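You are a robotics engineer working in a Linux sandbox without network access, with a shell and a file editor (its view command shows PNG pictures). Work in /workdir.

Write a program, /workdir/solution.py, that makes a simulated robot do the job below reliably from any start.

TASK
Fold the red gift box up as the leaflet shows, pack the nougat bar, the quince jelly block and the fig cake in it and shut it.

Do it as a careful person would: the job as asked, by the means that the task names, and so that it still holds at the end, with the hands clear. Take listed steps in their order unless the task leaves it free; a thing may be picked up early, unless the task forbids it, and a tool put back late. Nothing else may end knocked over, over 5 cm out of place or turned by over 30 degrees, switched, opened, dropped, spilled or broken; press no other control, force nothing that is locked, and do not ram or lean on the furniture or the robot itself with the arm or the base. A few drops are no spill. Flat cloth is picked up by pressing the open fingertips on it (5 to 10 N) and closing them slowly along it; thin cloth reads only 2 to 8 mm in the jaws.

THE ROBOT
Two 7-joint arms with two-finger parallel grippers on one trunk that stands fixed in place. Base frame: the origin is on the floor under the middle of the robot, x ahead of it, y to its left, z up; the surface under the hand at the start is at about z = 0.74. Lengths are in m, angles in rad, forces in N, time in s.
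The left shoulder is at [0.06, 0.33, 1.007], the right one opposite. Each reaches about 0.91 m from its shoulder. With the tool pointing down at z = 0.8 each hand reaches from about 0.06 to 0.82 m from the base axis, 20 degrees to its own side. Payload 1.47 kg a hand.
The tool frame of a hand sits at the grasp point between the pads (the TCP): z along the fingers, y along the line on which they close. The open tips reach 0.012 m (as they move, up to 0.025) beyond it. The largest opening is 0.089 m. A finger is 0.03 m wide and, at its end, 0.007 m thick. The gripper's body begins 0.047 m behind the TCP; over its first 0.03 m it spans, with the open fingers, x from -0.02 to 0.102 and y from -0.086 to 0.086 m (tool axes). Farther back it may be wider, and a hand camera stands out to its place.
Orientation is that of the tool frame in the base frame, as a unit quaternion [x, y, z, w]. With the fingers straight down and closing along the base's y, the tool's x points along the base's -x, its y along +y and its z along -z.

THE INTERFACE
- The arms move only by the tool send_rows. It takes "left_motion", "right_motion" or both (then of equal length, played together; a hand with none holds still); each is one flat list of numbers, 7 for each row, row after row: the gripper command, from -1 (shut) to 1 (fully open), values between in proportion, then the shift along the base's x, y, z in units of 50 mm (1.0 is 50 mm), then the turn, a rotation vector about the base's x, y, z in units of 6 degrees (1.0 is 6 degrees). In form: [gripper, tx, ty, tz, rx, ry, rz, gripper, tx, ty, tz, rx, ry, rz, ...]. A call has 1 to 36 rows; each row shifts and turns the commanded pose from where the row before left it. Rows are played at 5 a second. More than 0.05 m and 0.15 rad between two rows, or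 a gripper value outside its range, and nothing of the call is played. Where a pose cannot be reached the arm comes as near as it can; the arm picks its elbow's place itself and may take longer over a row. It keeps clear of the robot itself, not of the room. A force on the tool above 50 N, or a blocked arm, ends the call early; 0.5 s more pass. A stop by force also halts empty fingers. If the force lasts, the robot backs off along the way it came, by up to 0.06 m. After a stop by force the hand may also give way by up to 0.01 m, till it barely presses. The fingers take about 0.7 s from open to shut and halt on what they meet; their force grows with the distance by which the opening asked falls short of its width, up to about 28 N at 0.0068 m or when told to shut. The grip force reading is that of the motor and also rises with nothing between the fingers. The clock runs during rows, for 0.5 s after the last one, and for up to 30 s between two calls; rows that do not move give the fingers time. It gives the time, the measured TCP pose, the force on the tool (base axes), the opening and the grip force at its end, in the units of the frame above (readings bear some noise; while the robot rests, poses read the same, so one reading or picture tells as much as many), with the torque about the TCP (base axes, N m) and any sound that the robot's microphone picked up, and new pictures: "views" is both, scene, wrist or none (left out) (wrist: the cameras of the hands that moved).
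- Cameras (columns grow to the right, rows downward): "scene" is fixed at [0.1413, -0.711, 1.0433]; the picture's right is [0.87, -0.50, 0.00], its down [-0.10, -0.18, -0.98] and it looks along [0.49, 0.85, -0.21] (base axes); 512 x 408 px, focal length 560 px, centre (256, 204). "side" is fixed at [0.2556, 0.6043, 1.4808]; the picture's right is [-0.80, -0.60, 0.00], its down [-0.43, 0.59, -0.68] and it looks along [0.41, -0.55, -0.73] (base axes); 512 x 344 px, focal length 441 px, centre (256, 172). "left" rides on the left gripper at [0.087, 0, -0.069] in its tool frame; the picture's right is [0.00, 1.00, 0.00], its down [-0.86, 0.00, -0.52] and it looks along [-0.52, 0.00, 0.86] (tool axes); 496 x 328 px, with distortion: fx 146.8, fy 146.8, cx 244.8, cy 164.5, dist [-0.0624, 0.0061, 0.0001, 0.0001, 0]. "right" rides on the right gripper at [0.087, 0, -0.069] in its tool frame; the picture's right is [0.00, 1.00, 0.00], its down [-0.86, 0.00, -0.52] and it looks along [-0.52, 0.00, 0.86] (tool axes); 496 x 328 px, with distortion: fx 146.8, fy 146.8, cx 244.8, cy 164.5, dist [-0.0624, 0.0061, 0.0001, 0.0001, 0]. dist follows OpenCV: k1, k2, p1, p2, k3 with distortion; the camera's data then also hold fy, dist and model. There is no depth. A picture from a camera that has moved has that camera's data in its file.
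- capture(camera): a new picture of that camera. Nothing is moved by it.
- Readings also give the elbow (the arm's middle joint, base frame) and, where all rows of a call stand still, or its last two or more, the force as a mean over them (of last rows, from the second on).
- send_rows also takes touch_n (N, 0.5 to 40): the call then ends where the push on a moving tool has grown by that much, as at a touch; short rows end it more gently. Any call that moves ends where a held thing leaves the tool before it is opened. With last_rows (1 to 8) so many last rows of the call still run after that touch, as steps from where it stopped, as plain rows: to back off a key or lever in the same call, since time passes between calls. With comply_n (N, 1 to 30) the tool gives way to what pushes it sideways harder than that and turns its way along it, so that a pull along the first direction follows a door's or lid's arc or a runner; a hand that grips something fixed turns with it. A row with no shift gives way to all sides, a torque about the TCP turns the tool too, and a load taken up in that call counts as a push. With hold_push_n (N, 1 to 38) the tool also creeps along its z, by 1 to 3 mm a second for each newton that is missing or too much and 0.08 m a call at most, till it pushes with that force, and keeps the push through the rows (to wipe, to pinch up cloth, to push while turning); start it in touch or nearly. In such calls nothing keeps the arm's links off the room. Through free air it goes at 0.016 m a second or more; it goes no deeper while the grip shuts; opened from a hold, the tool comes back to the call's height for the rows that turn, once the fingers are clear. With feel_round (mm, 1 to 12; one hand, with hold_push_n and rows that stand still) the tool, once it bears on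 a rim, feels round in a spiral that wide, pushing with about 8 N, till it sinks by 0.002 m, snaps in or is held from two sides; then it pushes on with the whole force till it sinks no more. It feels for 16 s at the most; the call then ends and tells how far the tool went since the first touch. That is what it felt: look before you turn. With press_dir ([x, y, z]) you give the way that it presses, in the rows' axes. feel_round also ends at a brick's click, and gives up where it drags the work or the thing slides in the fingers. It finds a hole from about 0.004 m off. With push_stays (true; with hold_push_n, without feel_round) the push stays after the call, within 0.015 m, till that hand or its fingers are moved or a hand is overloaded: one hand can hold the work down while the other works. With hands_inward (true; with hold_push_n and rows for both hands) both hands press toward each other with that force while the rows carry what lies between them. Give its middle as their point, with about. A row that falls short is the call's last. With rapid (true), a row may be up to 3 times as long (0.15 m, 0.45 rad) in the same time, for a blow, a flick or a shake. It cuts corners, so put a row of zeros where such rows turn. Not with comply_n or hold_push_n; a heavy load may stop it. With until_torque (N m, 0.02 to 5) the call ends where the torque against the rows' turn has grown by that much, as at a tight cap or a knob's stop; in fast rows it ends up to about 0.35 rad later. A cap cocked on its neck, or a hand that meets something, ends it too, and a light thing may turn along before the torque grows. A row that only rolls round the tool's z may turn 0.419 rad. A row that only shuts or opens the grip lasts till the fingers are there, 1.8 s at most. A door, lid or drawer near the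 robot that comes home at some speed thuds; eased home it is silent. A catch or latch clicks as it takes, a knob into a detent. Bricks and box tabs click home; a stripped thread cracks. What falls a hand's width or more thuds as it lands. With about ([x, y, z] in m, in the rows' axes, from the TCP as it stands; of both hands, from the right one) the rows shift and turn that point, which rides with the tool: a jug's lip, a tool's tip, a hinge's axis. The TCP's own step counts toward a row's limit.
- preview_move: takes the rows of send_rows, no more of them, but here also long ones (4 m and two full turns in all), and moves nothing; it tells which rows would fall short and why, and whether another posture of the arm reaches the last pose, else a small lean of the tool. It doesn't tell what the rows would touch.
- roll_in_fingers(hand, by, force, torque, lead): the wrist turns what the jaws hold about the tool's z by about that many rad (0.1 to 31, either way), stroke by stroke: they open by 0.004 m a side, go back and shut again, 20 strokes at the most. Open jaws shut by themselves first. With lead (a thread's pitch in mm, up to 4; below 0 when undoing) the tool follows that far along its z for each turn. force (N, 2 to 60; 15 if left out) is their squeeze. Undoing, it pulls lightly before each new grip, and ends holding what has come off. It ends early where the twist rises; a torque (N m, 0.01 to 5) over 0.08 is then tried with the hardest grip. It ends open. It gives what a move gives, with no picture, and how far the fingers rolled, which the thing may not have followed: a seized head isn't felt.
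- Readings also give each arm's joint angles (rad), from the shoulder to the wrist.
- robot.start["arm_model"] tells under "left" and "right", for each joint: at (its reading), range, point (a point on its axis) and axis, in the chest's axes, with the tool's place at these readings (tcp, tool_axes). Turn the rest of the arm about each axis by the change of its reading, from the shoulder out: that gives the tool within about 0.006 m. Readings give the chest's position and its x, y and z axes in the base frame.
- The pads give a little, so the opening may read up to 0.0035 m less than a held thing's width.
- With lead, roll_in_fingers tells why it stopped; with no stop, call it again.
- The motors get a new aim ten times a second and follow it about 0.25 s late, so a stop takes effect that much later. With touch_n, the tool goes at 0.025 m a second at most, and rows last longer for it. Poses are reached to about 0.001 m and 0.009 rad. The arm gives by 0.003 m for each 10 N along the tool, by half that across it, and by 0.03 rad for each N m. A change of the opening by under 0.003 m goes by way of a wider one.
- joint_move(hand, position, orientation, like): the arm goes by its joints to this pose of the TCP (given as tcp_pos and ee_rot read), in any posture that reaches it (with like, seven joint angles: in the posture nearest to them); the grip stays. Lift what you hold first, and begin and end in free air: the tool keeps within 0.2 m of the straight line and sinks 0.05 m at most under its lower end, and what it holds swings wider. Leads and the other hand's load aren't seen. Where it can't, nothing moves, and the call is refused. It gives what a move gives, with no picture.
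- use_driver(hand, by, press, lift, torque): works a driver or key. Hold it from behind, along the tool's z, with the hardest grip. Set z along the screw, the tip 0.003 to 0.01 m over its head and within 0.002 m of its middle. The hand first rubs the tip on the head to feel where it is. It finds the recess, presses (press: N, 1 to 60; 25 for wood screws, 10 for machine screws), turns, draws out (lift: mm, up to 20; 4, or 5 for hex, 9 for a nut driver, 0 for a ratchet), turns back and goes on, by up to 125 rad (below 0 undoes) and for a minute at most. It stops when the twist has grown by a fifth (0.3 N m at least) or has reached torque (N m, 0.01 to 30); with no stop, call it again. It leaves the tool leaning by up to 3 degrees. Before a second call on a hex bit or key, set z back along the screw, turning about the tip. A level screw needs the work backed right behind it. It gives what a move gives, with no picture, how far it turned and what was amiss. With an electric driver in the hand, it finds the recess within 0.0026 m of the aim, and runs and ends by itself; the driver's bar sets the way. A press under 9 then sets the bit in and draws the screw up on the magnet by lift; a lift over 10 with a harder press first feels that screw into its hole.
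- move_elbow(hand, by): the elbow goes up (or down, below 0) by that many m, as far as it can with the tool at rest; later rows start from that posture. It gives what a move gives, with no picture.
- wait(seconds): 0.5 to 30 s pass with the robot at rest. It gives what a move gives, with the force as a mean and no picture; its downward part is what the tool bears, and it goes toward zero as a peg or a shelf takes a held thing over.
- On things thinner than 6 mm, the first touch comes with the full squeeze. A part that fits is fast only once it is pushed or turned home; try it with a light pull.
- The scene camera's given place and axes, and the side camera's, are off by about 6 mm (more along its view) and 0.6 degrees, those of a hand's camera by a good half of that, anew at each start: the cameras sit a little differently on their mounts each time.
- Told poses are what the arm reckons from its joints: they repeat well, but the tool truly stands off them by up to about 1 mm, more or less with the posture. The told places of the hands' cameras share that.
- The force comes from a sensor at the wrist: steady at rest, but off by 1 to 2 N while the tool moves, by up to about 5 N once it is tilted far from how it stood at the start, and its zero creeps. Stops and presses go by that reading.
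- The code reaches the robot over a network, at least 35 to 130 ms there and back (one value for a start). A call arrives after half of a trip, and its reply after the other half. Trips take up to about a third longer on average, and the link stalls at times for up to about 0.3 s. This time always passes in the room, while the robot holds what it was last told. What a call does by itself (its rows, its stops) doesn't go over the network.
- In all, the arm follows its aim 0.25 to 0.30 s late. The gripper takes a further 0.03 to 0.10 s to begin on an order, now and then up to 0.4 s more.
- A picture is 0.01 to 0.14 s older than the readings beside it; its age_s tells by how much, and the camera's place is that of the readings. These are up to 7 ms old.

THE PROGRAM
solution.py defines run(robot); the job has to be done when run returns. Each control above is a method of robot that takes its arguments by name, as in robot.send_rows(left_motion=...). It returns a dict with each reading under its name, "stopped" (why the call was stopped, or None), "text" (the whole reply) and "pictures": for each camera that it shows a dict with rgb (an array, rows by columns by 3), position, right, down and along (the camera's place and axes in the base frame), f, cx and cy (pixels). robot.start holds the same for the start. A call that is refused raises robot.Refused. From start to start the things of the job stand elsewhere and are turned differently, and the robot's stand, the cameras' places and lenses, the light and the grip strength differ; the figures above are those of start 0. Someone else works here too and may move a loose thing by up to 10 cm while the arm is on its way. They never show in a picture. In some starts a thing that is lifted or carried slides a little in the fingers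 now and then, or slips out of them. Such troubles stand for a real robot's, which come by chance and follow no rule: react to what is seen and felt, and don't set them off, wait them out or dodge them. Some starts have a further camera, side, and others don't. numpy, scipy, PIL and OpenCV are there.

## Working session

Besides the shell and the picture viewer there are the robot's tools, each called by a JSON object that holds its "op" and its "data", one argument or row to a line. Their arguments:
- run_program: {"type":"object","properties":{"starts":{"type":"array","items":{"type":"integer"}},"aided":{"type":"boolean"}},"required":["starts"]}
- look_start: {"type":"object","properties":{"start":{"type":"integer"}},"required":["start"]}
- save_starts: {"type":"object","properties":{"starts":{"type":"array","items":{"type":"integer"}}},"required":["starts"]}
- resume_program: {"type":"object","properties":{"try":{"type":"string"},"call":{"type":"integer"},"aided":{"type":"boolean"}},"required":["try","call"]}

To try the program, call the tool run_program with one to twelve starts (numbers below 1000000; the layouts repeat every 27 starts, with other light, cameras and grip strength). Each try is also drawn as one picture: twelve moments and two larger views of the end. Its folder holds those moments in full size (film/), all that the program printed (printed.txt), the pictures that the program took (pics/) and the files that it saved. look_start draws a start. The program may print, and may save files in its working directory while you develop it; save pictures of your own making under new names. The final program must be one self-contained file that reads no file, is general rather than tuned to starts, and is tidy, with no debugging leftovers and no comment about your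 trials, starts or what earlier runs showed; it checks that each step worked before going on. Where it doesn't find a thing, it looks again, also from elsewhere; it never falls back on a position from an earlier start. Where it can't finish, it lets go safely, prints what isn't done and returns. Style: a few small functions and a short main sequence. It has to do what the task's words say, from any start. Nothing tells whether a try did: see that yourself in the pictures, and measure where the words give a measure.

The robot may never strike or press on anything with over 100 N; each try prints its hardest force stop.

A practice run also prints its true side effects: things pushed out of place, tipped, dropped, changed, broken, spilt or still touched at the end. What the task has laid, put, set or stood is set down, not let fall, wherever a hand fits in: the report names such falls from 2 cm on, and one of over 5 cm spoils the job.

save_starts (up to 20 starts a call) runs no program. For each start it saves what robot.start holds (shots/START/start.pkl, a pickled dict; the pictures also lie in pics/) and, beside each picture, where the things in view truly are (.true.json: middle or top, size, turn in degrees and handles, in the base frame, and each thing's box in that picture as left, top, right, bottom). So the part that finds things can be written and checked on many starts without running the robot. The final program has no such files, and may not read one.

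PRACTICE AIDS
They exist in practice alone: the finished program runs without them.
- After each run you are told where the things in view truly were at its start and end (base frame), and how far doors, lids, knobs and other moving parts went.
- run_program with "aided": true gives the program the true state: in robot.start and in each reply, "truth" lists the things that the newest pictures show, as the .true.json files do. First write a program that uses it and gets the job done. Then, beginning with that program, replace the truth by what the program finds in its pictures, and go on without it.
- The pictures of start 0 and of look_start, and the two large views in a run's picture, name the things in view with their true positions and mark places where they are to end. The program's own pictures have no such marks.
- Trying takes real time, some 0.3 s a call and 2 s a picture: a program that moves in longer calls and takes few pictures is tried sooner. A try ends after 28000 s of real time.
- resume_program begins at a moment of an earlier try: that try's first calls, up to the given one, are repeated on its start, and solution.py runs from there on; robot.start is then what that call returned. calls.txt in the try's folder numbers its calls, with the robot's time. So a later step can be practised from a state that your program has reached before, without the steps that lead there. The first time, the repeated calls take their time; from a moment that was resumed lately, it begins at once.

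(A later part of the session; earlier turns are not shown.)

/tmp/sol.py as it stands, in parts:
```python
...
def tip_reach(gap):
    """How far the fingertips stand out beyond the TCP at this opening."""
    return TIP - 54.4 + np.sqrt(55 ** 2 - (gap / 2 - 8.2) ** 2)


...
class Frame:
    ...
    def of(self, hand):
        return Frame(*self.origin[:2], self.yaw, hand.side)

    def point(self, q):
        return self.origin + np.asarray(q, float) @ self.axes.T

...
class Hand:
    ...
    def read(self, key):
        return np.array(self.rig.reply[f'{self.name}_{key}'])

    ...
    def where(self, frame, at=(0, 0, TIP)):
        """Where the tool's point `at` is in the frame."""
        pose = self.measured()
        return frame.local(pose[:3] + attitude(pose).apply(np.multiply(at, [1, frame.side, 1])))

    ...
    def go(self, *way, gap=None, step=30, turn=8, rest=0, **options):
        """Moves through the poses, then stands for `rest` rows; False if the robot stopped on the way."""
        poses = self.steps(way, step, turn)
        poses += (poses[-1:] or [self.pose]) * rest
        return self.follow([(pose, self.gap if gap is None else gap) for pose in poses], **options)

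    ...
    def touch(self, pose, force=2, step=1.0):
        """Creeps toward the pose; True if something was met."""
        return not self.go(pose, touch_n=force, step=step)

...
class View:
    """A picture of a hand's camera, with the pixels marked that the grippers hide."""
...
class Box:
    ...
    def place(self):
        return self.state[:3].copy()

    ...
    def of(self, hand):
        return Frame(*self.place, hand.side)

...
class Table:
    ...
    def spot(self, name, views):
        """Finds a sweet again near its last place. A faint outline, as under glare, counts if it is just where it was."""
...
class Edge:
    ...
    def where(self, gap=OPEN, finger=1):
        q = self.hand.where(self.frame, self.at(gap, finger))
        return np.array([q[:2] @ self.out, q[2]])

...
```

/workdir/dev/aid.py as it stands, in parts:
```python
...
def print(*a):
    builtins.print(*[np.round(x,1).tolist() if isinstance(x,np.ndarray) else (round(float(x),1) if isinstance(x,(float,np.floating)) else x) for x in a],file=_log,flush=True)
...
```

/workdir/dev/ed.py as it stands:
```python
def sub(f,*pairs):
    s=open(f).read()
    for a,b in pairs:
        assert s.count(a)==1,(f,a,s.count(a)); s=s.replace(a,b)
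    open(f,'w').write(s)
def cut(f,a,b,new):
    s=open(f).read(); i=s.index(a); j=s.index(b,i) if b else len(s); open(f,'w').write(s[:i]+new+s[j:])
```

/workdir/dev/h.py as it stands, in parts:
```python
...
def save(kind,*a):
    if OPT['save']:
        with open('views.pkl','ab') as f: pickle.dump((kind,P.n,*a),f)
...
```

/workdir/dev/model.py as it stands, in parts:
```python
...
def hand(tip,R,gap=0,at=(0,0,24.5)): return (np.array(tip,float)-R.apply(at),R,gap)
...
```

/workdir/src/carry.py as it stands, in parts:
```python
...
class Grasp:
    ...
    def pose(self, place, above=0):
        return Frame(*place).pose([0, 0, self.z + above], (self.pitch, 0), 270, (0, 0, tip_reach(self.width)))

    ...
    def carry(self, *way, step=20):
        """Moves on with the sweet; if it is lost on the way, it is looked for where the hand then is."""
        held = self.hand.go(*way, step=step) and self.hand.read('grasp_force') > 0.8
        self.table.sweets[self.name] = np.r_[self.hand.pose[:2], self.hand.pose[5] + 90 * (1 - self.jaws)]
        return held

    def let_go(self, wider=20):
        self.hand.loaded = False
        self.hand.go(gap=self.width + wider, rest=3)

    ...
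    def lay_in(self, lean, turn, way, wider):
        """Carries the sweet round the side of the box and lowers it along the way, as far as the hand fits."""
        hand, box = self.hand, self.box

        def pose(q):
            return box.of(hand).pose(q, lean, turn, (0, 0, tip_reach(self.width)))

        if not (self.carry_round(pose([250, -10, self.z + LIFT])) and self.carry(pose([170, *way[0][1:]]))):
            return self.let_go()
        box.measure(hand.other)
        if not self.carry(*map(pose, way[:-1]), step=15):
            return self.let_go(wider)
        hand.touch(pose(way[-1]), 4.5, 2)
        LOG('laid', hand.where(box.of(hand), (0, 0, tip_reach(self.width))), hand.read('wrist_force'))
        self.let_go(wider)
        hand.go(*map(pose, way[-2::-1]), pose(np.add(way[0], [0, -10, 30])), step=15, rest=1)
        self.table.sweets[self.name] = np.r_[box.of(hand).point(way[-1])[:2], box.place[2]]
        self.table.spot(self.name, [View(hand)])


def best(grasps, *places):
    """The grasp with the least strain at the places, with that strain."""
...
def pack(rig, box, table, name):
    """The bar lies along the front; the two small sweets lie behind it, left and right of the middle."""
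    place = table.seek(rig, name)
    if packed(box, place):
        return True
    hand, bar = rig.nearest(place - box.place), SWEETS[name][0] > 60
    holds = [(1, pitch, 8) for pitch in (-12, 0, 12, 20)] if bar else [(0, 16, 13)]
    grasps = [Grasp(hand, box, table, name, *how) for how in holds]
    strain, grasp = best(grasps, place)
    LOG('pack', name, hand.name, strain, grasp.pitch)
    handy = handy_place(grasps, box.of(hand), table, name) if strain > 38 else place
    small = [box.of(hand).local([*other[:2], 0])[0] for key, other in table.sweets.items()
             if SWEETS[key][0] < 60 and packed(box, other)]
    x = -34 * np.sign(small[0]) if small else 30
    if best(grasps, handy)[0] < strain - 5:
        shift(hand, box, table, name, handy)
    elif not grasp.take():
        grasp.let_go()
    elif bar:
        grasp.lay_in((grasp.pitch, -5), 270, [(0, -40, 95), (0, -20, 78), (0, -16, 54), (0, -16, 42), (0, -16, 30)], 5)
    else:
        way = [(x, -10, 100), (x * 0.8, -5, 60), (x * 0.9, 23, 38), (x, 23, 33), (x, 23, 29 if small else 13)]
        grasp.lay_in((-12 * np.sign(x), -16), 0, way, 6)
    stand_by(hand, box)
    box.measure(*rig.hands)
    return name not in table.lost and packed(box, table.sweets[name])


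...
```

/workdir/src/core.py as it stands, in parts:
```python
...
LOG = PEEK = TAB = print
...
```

{"op": "run_program", "data": {
  "starts": [176,151,152,153]
}}

```text
start 176: the program ran to its end; ended at 1141 s after 535 calls; force stops 0; side effects: none; picture: runs/066_start176/film.png
truly, at the start (base frame, m): red gift box middle [0.452, -0.033, 0.741], turned -106.0 degrees; nougat bar middle [0.457, -0.281, 0.748], turned 173.0 degrees; red gift box inside top [0.455, -0.034, 0.743], turned -106.0 degrees; quince jelly block middle [0.647, -0.242, 0.748], turned 34.0 degrees; fig cake middle [0.561, 0.255, 0.748], turned -20.0 degrees; red gift box right back ear middle [0.497, -0.15, 0.741], turned to 0.0 degrees (shut 90.0, open 0.0); red gift box right inner wall middle [0.401, -0.209, 0.741], turned to -0.0 degrees (shut 90.0, open 0.0); red gift box right wall top middle [0.41, -0.177, 0.741], turned to -0.0 degrees (shut 90.0, open 0.0); red gift box right outer wall middle [0.42, -0.143, 0.741], turned to -0.0 degrees (shut 90.0, open 0.0); red gift box right lid wing middle [0.573, -0.166, 0.741], turned to 0.0 degrees (shut 90.0, open 0.0); red gift box back wall middle [0.527, -0.054, 0.741], turned to -0.0 degrees (shut 90.0, open 0.0); red gift box right front ear middle [0.351, -0.108, 0.741], turned to -0.0 degrees (shut 90.0, open 0.0); long peg middle [0.569, -0.45, 0.798], turned 90.0 degrees; short peg middle [0.521, -0.45, 0.778], turned 90.0 degrees; red gift box lid middle [0.6, -0.075, 0.741], turned to -0.0 degrees (shut 90.0, open 0.0); red gift box left front ear middle [0.406, 0.085, 0.741], turned to -0.0 degrees (shut 90.0, open 0.0)
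truly, at the end (base frame, m): red gift box middle [0.455, 0.079, 0.741], turned -90.0 degrees; nougat bar middle [0.441, 0.08, 0.751], turned 91.0 degrees; red gift box inside top [0.459, 0.079, 0.743], turned -90.0 degrees; quince jelly block middle [0.48, 0.047, 0.751], turned 89.0 degrees; fig cake middle [0.479, 0.115, 0.751], turned 90.0 degrees; red gift box right wall top middle [0.455, -0.001, 0.804], turned to 94.1 degrees (shut 90.0, open 0.0); red gift box right lid wing middle [0.458, 0.007, 0.779], turned to 89.0 degrees (shut 90.0, open 0.0); red gift box right outer wall middle [0.455, -0.004, 0.773], turned to 89.6 degrees (shut 90.0, open 0.0); red gift box right front ear middle [0.426, -0.001, 0.773], turned to 89.3 degrees (shut 90.0, open 0.0); red gift box right inner wall middle [0.455, 0.003, 0.773], turned to 85.2 degrees (shut 90.0, open 0.0); red gift box right back ear middle [0.481, -0.001, 0.771], turned to 89.4 degrees (shut 90.0, open 0.0); red gift box lid middle [0.456, 0.079, 0.802], turned to 92.4 degrees (shut 90.0, open 0.0); red gift box tuck flap middle [0.411, 0.079, 0.772], turned to 87.0 degrees (shut 90.0, open 0.0); red gift box front wall middle [0.406, 0.079, 0.773], turned to 84.6 degrees (shut 90.0, open 0.0); red gift box back wall middle [0.501, 0.079, 0.773], turned to 90.6 degrees (shut 90.0, open 0.0); red gift box left wall top middle [0.455, 0.16, 0.804], turned to 94.6 degrees (shut 90.0, open 0.0)
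truly, parts that move: red gift box right back ear turns from 90 (shut) to 0 (open) degrees: 0 at the start, -21.2 to 159.7 on the way, 89.4 at the end; red gift box right inner wall turns from 90 (shut) to 0 (open) degrees: -0 at the start, -0 to 110.6 on the way, 85.2 at the end; red gift box right wall top turns from 90 (shut) to 0 (open) degrees: -0 at the start, -0 to 96.4 on the way, 94.1 at the end; red gift box right outer wall turns from 90 (shut) to 0 (open) degrees: -0 at the start, -0.1 to 91.1 on the way, 89.6 at the end; red gift box right lid wing turns from 90 (shut) to 0 (open) degrees: 0 at the start, -12.2 to 144.8 on the way, 89 at the end; red gift box back wall turns from 90 (shut) to 0 (open) degrees: -0 at the start, -0 to 145.5 on the way, 90.6 at the end; red gift box right front ear turns from 90 (shut) to 0 (open) degrees: -0 at the start, -22.1 to 161.1 on the way, 89.3 at the end; red gift box lid turns from 90 (shut) to 0 (open) degrees: -0 at the start, -0.5 to 92.4 on the way, 92.4 at the end
Done: sliding the blank into reach.
Done: folding the long walls.
Done: folding the sides.
Done: packing the sweets.
Done: folding the flaps of the lid.
Done: shutting the lid.

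start 151: the program ran to its end; ended at 1131 s after 551 calls; force stops 0; side effects: none; picture: runs/066_start151/film.png
truly, at the start (base frame, m): red gift box middle [0.52, 0.089, 0.741], turned -84.0 degrees; nougat bar middle [0.63, -0.219, 0.748], turned -66.0 degrees; red gift box inside top [0.524, 0.089, 0.743], turned -84.0 degrees; quince jelly block middle [0.717, -0.223, 0.748], turned -33.0 degrees; fig cake middle [0.776, 0.288, 0.748], turned 145.0 degrees; red gift box left front ear middle [0.434, 0.18, 0.741], turned to -0.0 degrees (shut 90.0, open 0.0); red gift box left outer wall middle [0.508, 0.203, 0.741], turned to -0.0 degrees (shut 90.0, open 0.0); red gift box front wall middle [0.443, 0.08, 0.741], turned to 0.0 degrees (shut 90.0, open 0.0); red gift box left wall top middle [0.504, 0.238, 0.741], turned to -0.0 degrees (shut 90.0, open 0.0); red gift box left inner wall middle [0.501, 0.271, 0.741], turned to -0.0 degrees (shut 90.0, open 0.0); red gift box right inner wall middle [0.54, -0.094, 0.741], turned to -0.0 degrees (shut 90.0, open 0.0); red gift box left back ear middle [0.585, 0.196, 0.741], turned to 0.0 degrees (shut 90.0, open 0.0); red gift box right wall top middle [0.536, -0.06, 0.741], turned to -0.0 degrees (shut 90.0, open 0.0); red gift box right front ear middle [0.455, -0.019, 0.741], turned to -0.0 degrees (shut 90.0, open 0.0); red gift box back wall middle [0.598, 0.097, 0.741], turned to -0.0 degrees (shut 90.0, open 0.0); red gift box right outer wall middle [0.532, -0.026, 0.741], turned to -0.0 degrees (shut 90.0, open 0.0)
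truly, at the end (base frame, m): red gift box middle [0.454, 0.091, 0.741], turned -90.0 degrees; nougat bar middle [0.438, 0.091, 0.751], turned 89.0 degrees; red gift box inside top [0.458, 0.091, 0.743], turned -90.0 degrees; quince jelly block middle [0.479, 0.058, 0.751], turned -89.0 degrees; fig cake middle [0.477, 0.126, 0.751], turned 92.0 degrees; red gift box right wall top middle [0.455, 0.011, 0.804], turned to 94.3 degrees (shut 90.0, open 0.0); red gift box right lid wing middle [0.457, 0.019, 0.779], turned to 89.0 degrees (shut 90.0, open 0.0); red gift box right outer wall middle [0.455, 0.007, 0.773], turned to 89.6 degrees (shut 90.0, open 0.0); red gift box right front ear middle [0.427, 0.011, 0.772], turned to 89.4 degrees (shut 90.0, open 0.0); red gift box right inner wall middle [0.455, 0.015, 0.773], turned to 85.1 degrees (shut 90.0, open 0.0); red gift box right back ear middle [0.481, 0.011, 0.771], turned to 89.4 degrees (shut 90.0, open 0.0); red gift box lid middle [0.455, 0.091, 0.802], turned to 92.3 degrees (shut 90.0, open 0.0); red gift box tuck flap middle [0.411, 0.091, 0.772], turned to 87.2 degrees (shut 90.0, open 0.0); red gift box front wall middle [0.406, 0.091, 0.773], turned to 87.1 degrees (shut 90.0, open 0.0); red gift box back wall middle [0.501, 0.091, 0.773], turned to 90.7 degrees (shut 90.0, open 0.0); red gift box left wall top middle [0.454, 0.171, 0.804], turned to 94.6 degrees (shut 90.0, open 0.0)
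truly, parts that move: red gift box left front ear turns from 90 (shut) to 0 (open) degrees: -0 at the start, -12.3 to 162.7 on the way, 89.4 at the end; red gift box left outer wall turns from 90 (shut) to 0 (open) degrees: -0 at the start, -0 to 90.8 on the way, 89.6 at the end; red gift box front wall turns from 90 (shut) to 0 (open) degrees: 0 at the start, 0 to 140.8 on the way, 87.1 at the end; red gift box left wall top turns from 90 (shut) to 0 (open) degrees: -0 at the start, -0 to 97.1 on the way, 94.6 at the end; red gift box left inner wall turns from 90 (shut) to 0 (open) degrees: -0 at the start, -0 to 110.5 on the way, 84.7 at the end; red gift box right inner wall turns from 90 (shut) to 0 (open) degrees: -0 at the start, -0 to 110.3 on the way, 85.1 at the end; red gift box left back ear turns from 90 (shut) to 0 (open) degrees: 0 at the start, -21.1 to 158.2 on the way, 89.4 at the end; red gift box right wall top turns from 90 (shut) to 0 (open) degrees: -0 at the start, -0 to 97.2 on the way, 94.3 at the end
Done: sliding the blank into reach.
Done: folding the long walls.
Done: folding the sides.
Not done yet: packing the quince jelly block.
Not done yet: packing the quince jelly block.
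Done: packing the sweets.
Done: folding the flaps of the lid.
Done: shutting the lid.

start 152: the program ran to its end; ended at 1134 s after 554 calls; force stops 0; side effects: none; picture: runs/066_start152/film.png
truly, at the start (base frame, m): red gift box middle [0.582, 0.035, 0.741], turned -68.0 degrees; nougat bar middle [0.451, -0.254, 0.748], turned -65.0 degrees; red gift box inside top [0.586, 0.036, 0.743], turned -68.0 degrees; quince jelly block middle [0.623, -0.263, 0.748], turned 26.0 degrees; fig cake middle [0.618, 0.226, 0.748], turned -88.0 degrees; red gift box left front ear middle [0.474, 0.099, 0.741], turned to -0.0 degrees (shut 90.0, open 0.0); red gift box left wall top middle [0.527, 0.174, 0.741], turned to -0.0 degrees (shut 90.0, open 0.0); red gift box left inner wall middle [0.514, 0.205, 0.741], turned to -0.0 degrees (shut 90.0, open 0.0); red gift box left outer wall middle [0.54, 0.142, 0.741], turned to -0.0 degrees (shut 90.0, open 0.0); red gift box front wall middle [0.51, 0.006, 0.741], turned to 0.0 degrees (shut 90.0, open 0.0); red gift box left back ear middle [0.616, 0.156, 0.741], turned to 0.0 degrees (shut 90.0, open 0.0); red gift box right front ear middle [0.548, -0.087, 0.741], turned to -0.0 degrees (shut 90.0, open 0.0); cross head middle [0.575, 0.345, 0.753], turned 135.0 degrees; red gift box back wall middle [0.655, 0.064, 0.741], turned to -0.0 degrees (shut 90.0, open 0.0); red gift box left lid wing middle [0.69, 0.18, 0.741], turned to 0.0 degrees (shut 90.0, open 0.0); red gift box right wall top middle [0.638, -0.104, 0.741], turned to -0.0 degrees (shut 90.0, open 0.0)
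truly, at the end (base frame, m): red gift box middle [0.453, -0.069, 0.741], turned -88.0 degrees; nougat bar middle [0.44, -0.067, 0.751], turned 92.0 degrees; red gift box inside top [0.457, -0.069, 0.743], turned -88.0 degrees; quince jelly block middle [0.478, -0.1, 0.751], turned 90.0 degrees; fig cake middle [0.475, -0.033, 0.758], turned -88.0 degrees; red gift box left wall top middle [0.451, 0.011, 0.804], turned to 94.3 degrees (shut 90.0, open 0.0); red gift box left lid wing middle [0.454, 0.003, 0.779], turned to 89.0 degrees (shut 90.0, open 0.0); red gift box left outer wall middle [0.451, 0.014, 0.773], turned to 89.6 degrees (shut 90.0, open 0.0); red gift box left front ear middle [0.423, 0.01, 0.772], turned to 89.4 degrees (shut 90.0, open 0.0); red gift box left inner wall middle [0.451, 0.007, 0.773], turned to 85.0 degrees (shut 90.0, open 0.0); red gift box left back ear middle [0.477, 0.012, 0.771], turned to 89.4 degrees (shut 90.0, open 0.0); red gift box lid middle [0.454, -0.069, 0.802], turned to 92.3 degrees (shut 90.0, open 0.0); red gift box tuck flap middle [0.41, -0.071, 0.772], turned to 87.1 degrees (shut 90.0, open 0.0); red gift box front wall middle [0.406, -0.071, 0.773], turned to 87.6 degrees (shut 90.0, open 0.0); red gift box back wall middle [0.5, -0.068, 0.773], turned to 90.6 degrees (shut 90.0, open 0.0); red gift box right wall top middle [0.456, -0.149, 0.804], turned to 94.5 degrees (shut 90.0, open 0.0)
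truly, parts that move: red gift box left front ear turns from 90 (shut) to 0 (open) degrees: -0 at the start, -22.4 to 163.8 on the way, 89.4 at the end; red gift box left wall top turns from 90 (shut) to 0 (open) degrees: -0 at the start, -0 to 97.5 on the way, 94.3 at the end; red gift box left inner wall turns from 90 (shut) to 0 (open) degrees: -0 at the start, -0 to 110 on the way, 85 at the end; red gift box left outer wall turns from 90 (shut) to 0 (open) degrees: -0 at the start, -0.1 to 90.9 on the way, 89.6 at the end; red gift box front wall turns from 90 (shut) to 0 (open) degrees: 0 at the start, -0.2 to 144.7 on the way, 87.6 at the end; red gift box left back ear turns from 90 (shut) to 0 (open) degrees: 0 at the start, -21.3 to 157.7 on the way, 89.4 at the end; red gift box right front ear turns from 90 (shut) to 0 (open) degrees: -0 at the start, -23 to 163.4 on the way, 89.4 at the end; red gift box back wall turns from 90 (shut) to 0 (open) degrees: -0 at the start, -0 to 145.5 on the way, 90.6 at the end
Done: sliding the blank into reach.
Done: folding the long walls.
Done: folding the sides.
Done: packing the sweets.
Done: folding the flaps of the lid.
Done: shutting the lid.

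start 153: the program ran to its end; ended at 1100 s after 530 calls; force stops 0; side effects: none; picture: runs/066_start153/film.png
truly, at the start (base frame, m): red gift box middle [0.598, -0.019, 0.741], turned -91.0 degrees; nougat bar middle [0.648, -0.279, 0.748], turned -145.0 degrees; red gift box inside top [0.602, -0.019, 0.743], turned -91.0 degrees; quince jelly block middle [0.706, -0.159, 0.748], turned 39.0 degrees; fig cake middle [0.707, 0.187, 0.748], turned 78.0 degrees; long peg middle [0.619, -0.45, 0.798], turned 90.0 degrees; red gift box left front ear middle [0.523, 0.082, 0.741], turned to -0.0 degrees (shut 90.0, open 0.0); short peg middle [0.571, -0.45, 0.778], turned 90.0 degrees; red gift box right inner wall middle [0.596, -0.203, 0.741], turned to -0.0 degrees (shut 90.0, open 0.0); red gift box left inner wall middle [0.601, 0.164, 0.741], turned to -0.0 degrees (shut 90.0, open 0.0); red gift box left wall top middle [0.6, 0.13, 0.741], turned to -0.0 degrees (shut 90.0, open 0.0); red gift box left outer wall middle [0.6, 0.096, 0.741], turned to -0.0 degrees (shut 90.0, open 0.0); red gift box right wall top middle [0.596, -0.169, 0.741], turned to -0.0 degrees (shut 90.0, open 0.0); long peg middle [0.619, -0.486, 0.798], turned 90.0 degrees; short peg middle [0.571, -0.486, 0.778], turned 90.0 degrees; red gift box right outer wall middle [0.597, -0.134, 0.741], turned to -0.0 degrees (shut 90.0, open 0.0)
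truly, at the end (base frame, m): red gift box middle [0.453, 0.072, 0.741], turned -91.0 degrees; nougat bar middle [0.439, 0.071, 0.751], turned 87.0 degrees; red gift box inside top [0.457, 0.072, 0.743], turned -91.0 degrees; quince jelly block middle [0.476, 0.039, 0.751], turned 87.0 degrees; fig cake middle [0.478, 0.107, 0.751], turned 88.0 degrees; red gift box right wall top middle [0.451, -0.008, 0.804], turned to 94.4 degrees (shut 90.0, open 0.0); red gift box right lid wing middle [0.454, -0.001, 0.779], turned to 89.0 degrees (shut 90.0, open 0.0); red gift box right outer wall middle [0.451, -0.012, 0.773], turned to 89.6 degrees (shut 90.0, open 0.0); red gift box right front ear middle [0.423, -0.008, 0.773], turned to 89.4 degrees (shut 90.0, open 0.0); red gift box right inner wall middle [0.451, -0.005, 0.773], turned to 85.0 degrees (shut 90.0, open 0.0); red gift box right back ear middle [0.477, -0.009, 0.771], turned to 89.4 degrees (shut 90.0, open 0.0); red gift box lid middle [0.454, 0.072, 0.802], turned to 92.5 degrees (shut 90.0, open 0.0); red gift box tuck flap middle [0.409, 0.073, 0.772], turned to 87.0 degrees (shut 90.0, open 0.0); red gift box front wall middle [0.405, 0.073, 0.773], turned to 86.5 degrees (shut 90.0, open 0.0); red gift box back wall middle [0.499, 0.071, 0.773], turned to 90.5 degrees (shut 90.0, open 0.0); red gift box left wall top middle [0.455, 0.152, 0.804], turned to 94.2 degrees (shut 90.0, open 0.0)
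truly, parts that move: red gift box left front ear turns from 90 (shut) to 0 (open) degrees: -0 at the start, -25.2 to 160.1 on the way, 89.4 at the end; red gift box right inner wall turns from 90 (shut) to 0 (open) degrees: -0 at the start, -0 to 110.5 on the way, 85 at the end; red gift box left inner wall turns from 90 (shut) to 0 (open) degrees: -0 at the start, -0 to 110.9 on the way, 85.1 at the end; red gift box left wall top turns from 90 (shut) to 0 (open) degrees: -0 at the start, -0 to 97.3 on the way, 94.2 at the end; red gift box left outer wall turns from 90 (shut) to 0 (open) degrees: -0 at the start, -0.1 to 90.7 on the way, 89.6 at the end; red gift box right wall top turns from 90 (shut) to 0 (open) degrees: -0 at the start, -0 to 97.4 on the way, 94.4 at the end; red gift box right outer wall turns from 90 (shut) to 0 (open) degrees: -0 at the start, -0.1 to 90.8 on the way, 89.6 at the end; red gift box right front ear turns from 90 (shut) to 0 (open) degrees: -0 at the start, -24.6 to 160.5 on the way, 89.4 at the end
Done: sliding the blank into reach.
Done: folding the long walls.
Done: folding the sides.
Done: packing the sweets.
Done: folding the flaps of the lid.
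Done: shutting the lid.
```

```bash
cd /workdir; awk '/== pack_sweets/,/== fold_lid/' runs/060_start121/log.txt | grep -v ' err ' | cut -c1-130 | head -32; python3 - <<'E'
from PIL import Image
import glob,json
def pics(run,a,b):
    c=[l.split() for l in open(f'runs/{run}/calls.txt') if l[0].isdigit() or l.strip()[:1].isdigit()]
    caps=[x for x in c if 'capture' in x[3]]; fs=sorted(glob.glob(f'runs/{run}/pics/*.png'),key=lambda f:int(f.split('/')[-1].split('_')[0])); fs=[f for f in fs if '/000_' not in f]
    return [(x[1],f) for x,f in zip(caps,fs) if a<float(x[1])<b]
p=pics('066_start152',860,915); q=pics('066_start151',735,835); print(p,len(q))
out=Image.new('RGB',(1488,328*4))
for k,(t,f) in enumerate(p[-3:]+q[:9]): out.paste(Image.open(f),(496*(k%3),328*(k//3)))
print([t for t,f in q]); out.save('view/a.png')
E
```

```text
[316] == pack_sweets 677.6
[316] pack nougat bar right 0.0 0
[322] spot nou [670.0, -273.0, -138.0] [-0.2, -0.2, -0.2]
[325] spot nou [670.0, -273.0, -138.0] [0.2, -0.5, -0.2]
[343] pack nougat bar right 2.5 0
[349] spot nou [589.0, -314.0, 171.0] [-1.7, 0.4, 0.0]
[358] pack nougat bar right 0.0 0
[363] spot nou [589.0, -314.0, 171.0] [1.0, -0.1, 0.0]
[365] spot nou [589.0, -314.0, 171.0] [0.0, -0.6, 0.8]
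[378] laid [0.2, -14.1, 29.3] [-0.9, -0.1, -0.9]
[381] spot nou [445.0, -70.0, 89.0] [-0.2, 1.4, 0.6]
[387] pack quince jelly block right 5.3 16
[393] spot qui [612.0, -401.0, 100.0] [-1.0, -1.5, 0.8]
[396] spot qui [612.0, -401.0, 100.0] [-1.0, -2.0, 1.5]
[414] pack quince jelly block right 7.8 16
[419] spot qui [559.0, -374.0, 163.0] [-1.5, -1.6, 1.0]
[428] pack quince jelly block right 5.3 16
[434] spot qui [559.0, -374.0, 163.0] [-0.8, -3.1, -1.5]
[437] spot qui [559.0, -374.0, 163.0] [-0.5, -2.4, -0.8]
[450] laid [30.7, 23.9, 14.2] [-0.1, -0.8, 1.8]
[453] spot qui [478.0, -102.0, -92.0] [10.1, -2.0, -15.2]
[461] pack fig cake left 5.3 16
[467] spot fig [589.0, 143.0, -176.0] [-0.8, -0.2, -0.5]
[469] spot fig [589.0, 143.0, -176.0] [0.0, 0.2, 2.0]
[482] laid [35.6, 23.9, 21.4] [-0.3, 0.4, 0.0]
[485] spot fig [481.0, -29.0, 92.0] [-0.9, 0.4, -4.0]
[493] == fold_lid_flaps 944.4
[('862.0', 'runs/066_start152/pics/480_left.png'), ('878.2', 'runs/066_start152/pics/491_right.png'), ('887.6', 'runs/066_start152/pics/497_left.png'), ('901.0', 'runs/066_start152/pics/504_left.png'), ('901.1', 'runs/066_start152/pics/505_right.png')] 11
['738.6', '741.1', '762.9', '762.9', '770.7', '778.5', '778.6', '788.2', '789.7', '813.2', '825.0']
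```

View /workdir/view/a.png

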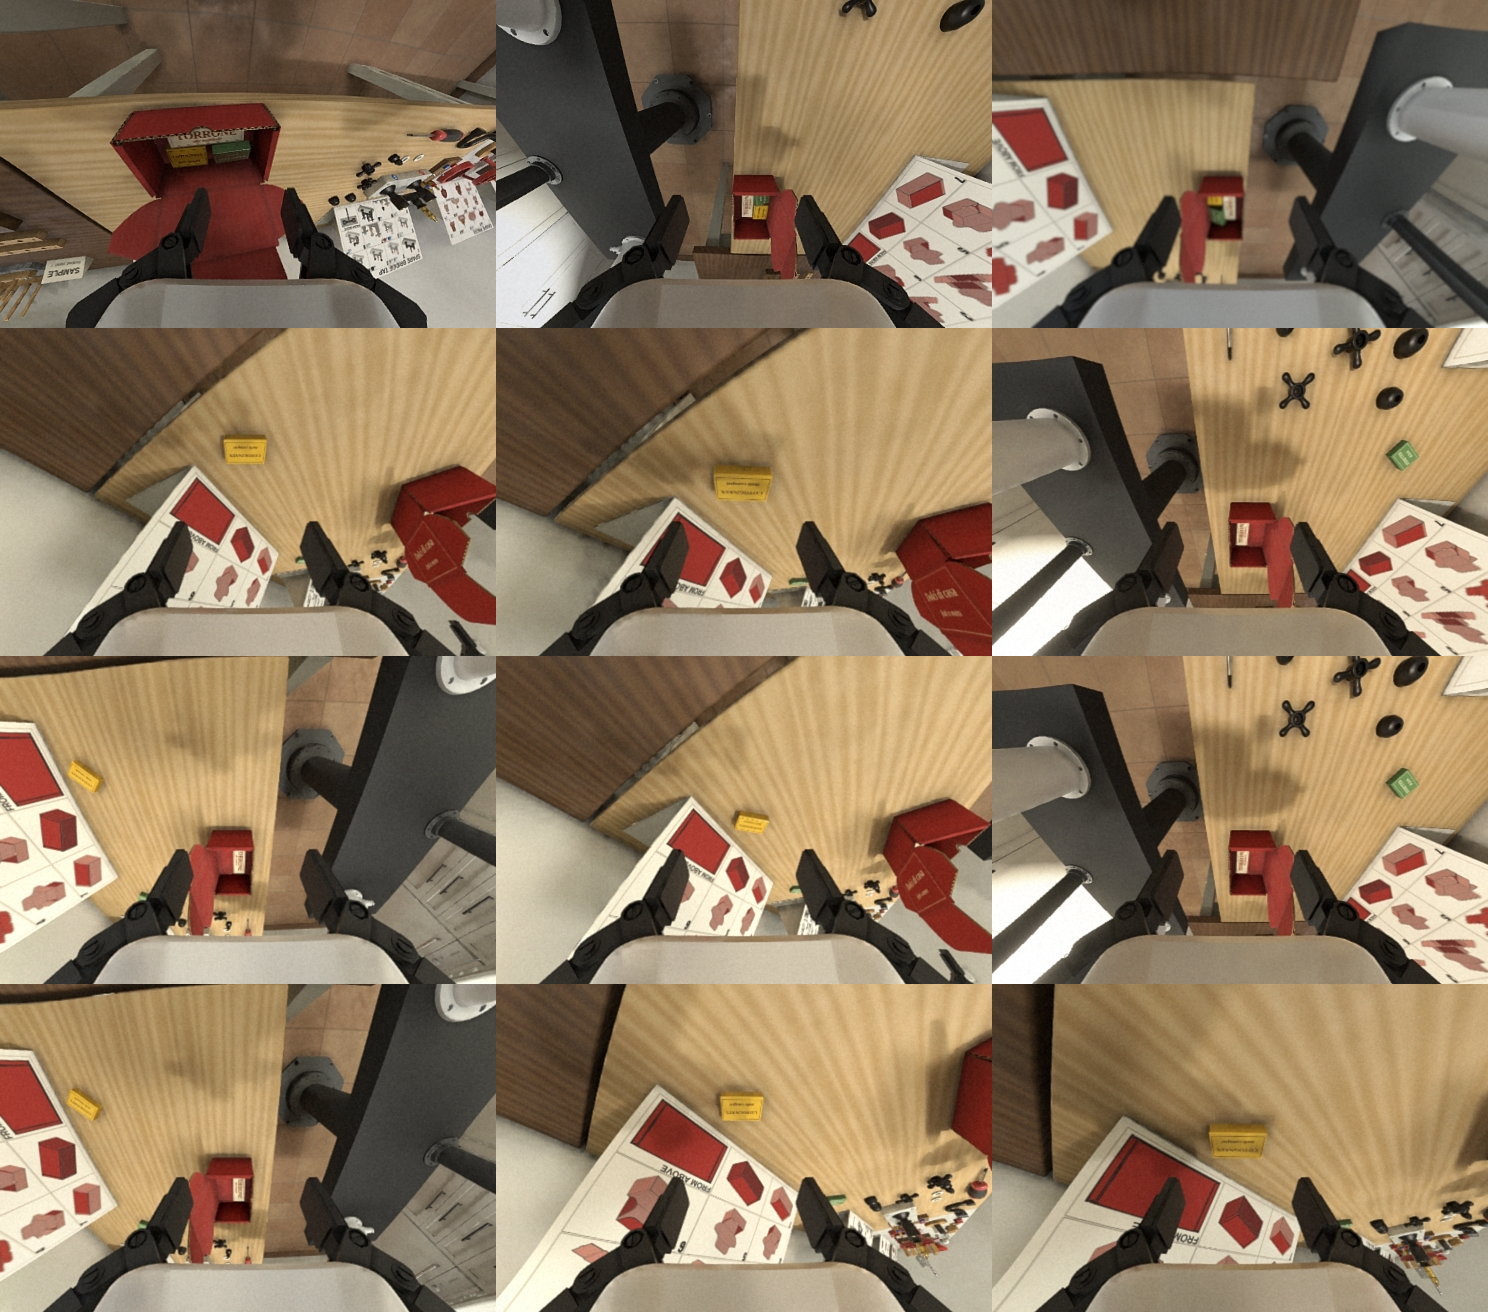

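```bash
cd /workdir; python3 - <<'E'
import sys; sys.path.insert(0,'dev')
from ed import *
cut('src/carry.py',"        if not self.carry(*map(pose, way[:-1]), step=15):","        self.table.spot(self.name, [View(hand)])\n\n\ndef best",'''        if self.carry(*map(pose, way[:-1]), step=15):
            hand.touch(pose(way[-1]), 4.5, 2)
            self.table.sweets[self.name] = np.r_[box.of(hand).point(way[-1])[:2], box.place[2]]
        LOG('laid', hand.where(box.of(hand), (0, 0, tip_reach(self.width))), hand.read('wrist_force'))
        self.let_go(wider)
        back = [q for q in way[-2::-1] if q[2] > hand.where(box.of(hand))[2]]
        hand.go(*map(pose, back), pose(np.add(way[0], [0, -10, 30])), step=15, rest=1)
''')
sub('src/carry.py',("(x, 23, 33), (x, 23, 29 if small else 13)]","(x, 23, 33), (x, 24.5, 29) if small else (x, 23, 13)]"),
 ("lowers it along the way, as far as the hand fits.","lowers it along the way as far as the hand fits, and looks where it lies."))
E
python3 dev/build.py /tmp/sol.py; python3 dev/fake.py 19 20 21 22 23 24 25 26 | cut -c1-200; diff /tmp/sol.py solution.py; cp /tmp/sol.py solution.py; cp solution.py dev/bak/sol067.py; cp -r src dev/bak/src067
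```

```text
unused []
twice set()
1566 lines; long [1225]
19 [542   4 -87] 990 422 {'back_raised': 708, 'fold_back': 707} 353 nr5 qr9 fl5
Not done yet: packing the fig cake.
20 [490  13 -80] 1001 429 {'back_raised': 708, 'fold_back': 707} 353 nr1 qr5 fl70 fl5
21 [539  74 -93] 971 410 {'back_raised': 706, 'fold_back': 706} 353 nr2 qr5 fl9
22 [483  34 -79] 1013 435 {'back_raised': 708, 'fold_back': 707} 353 nr1 qr7 fl5
23 [ 526  -19 -110] 995 423 {'back_raised': 708, 'fold_back': 707} 353 nr1 qr18 fl5
24 [494  76 -73] 970 409 {'back_raised': 706, 'fold_back': 705} 353 nr4 qr8 fl5
25 [537 136 -87] 973 410 {} 353 nr5 qr6 fl6
26 [581  16 -76] 1011 434 {'pry': 701, 'back_raised': 709, 'fold_back': 709} 402 nr10 qr8 fl28
   l pack/stand_by -0.1 0.0 0.2 1.9 -0.0 1.2 -2.6  j7:0.04
1225c1225
<         """Carries the sweet round the side of the box and lowers it along the way as far as the hand fits, and looks where it lies."""
---
>         """Carries the sweet round the side of the box and lowers it along the way, as far as the hand fits."""
1234,1236c1234,1236
<         if self.carry(*map(pose, way[:-1]), step=15):
<             hand.touch(pose(way[-1]), 4.5, 2)
<             self.table.sweets[self.name] = np.r_[box.of(hand).point(way[-1])[:2], box.place[2]]
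---
>         if not self.carry(*map(pose, way[:-1]), step=15):
>             return self.let_go(wider)
>         hand.touch(pose(way[-1]), 4.5, 2)
1238,1239c1238,1239
<         back = [q for q in way[-2::-1] if q[2] > hand.where(box.of(hand))[2]]
<         hand.go(*map(pose, back), pose(np.add(way[0], [0, -10, 30])), step=15, rest=1)
---
>         hand.go(*map(pose, way[-2::-1]), pose(np.add(way[0], [0, -10, 30])), step=15, rest=1)
>         self.table.sweets[self.name] = np.r_[box.of(hand).point(way[-1])[:2], box.place[2]]
1290c1290
<         way = [(x, -10, 100), (x * 0.8, -5, 60), (x * 0.9, 23, 38), (x, 23, 33), (x, 24.5, 29) if small else (x, 23, 13)]
---
>         way = [(x, -10, 100), (x * 0.8, -5, 60), (x * 0.9, 23, 38), (x, 23, 33), (x, 23, 29 if small else 13)]
```

```bash
cd /workdir && grep -n -A4 "def lay_in" src/carry.py && awk 'length>130' solution.py | head; wc -l solution.py; cmp solution.py dev/bak/sol067.py
```

```text
98:    def lay_in(self, lean, turn, way, wider):
99-        """Carries the sweet round the side of the box and lowers it along the way as far as the hand fits, and looks where it lies."""
100-        hand, box = self.hand, self.box
101-
102-        def pose(q):
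        """Carries the sweet round the side of the box and lowers it along the way as far as the hand fits, and looks where it lies."""
1565 solution.py
```

```bash
cd /workdir && python3 - <<'E'
p='src/carry.py'
s=open(p).read()
s=s.replace('"""Carries the sweet round the side of the box and lowers it along the way as far as the hand fits, and looks where it lies."""','"""Carries the sweet round the box, lowers it along the way as far as the hand fits and looks where it lies."""')
open(p,'w').write(s)
E
python3 dev/build.py /tmp/sol.py && cp /tmp/sol.py solution.py && cp /tmp/sol.py dev/bak/sol067.py && rm -rf dev/bak/src067 && cp -r src dev/bak/src067 && python3 dev/fake.py 0 2>&1 | tail -5; awk 'length>130' solution.py | wc -l
```

```text
unused []
twice set()
1566 lines; long []
Not done yet: packing the fig cake.
0 [572  85 -66] 1033 442 {'back_raised': 704, 'fold_back': 704} 402 nr1 qr5 fl39 fl5
0
```

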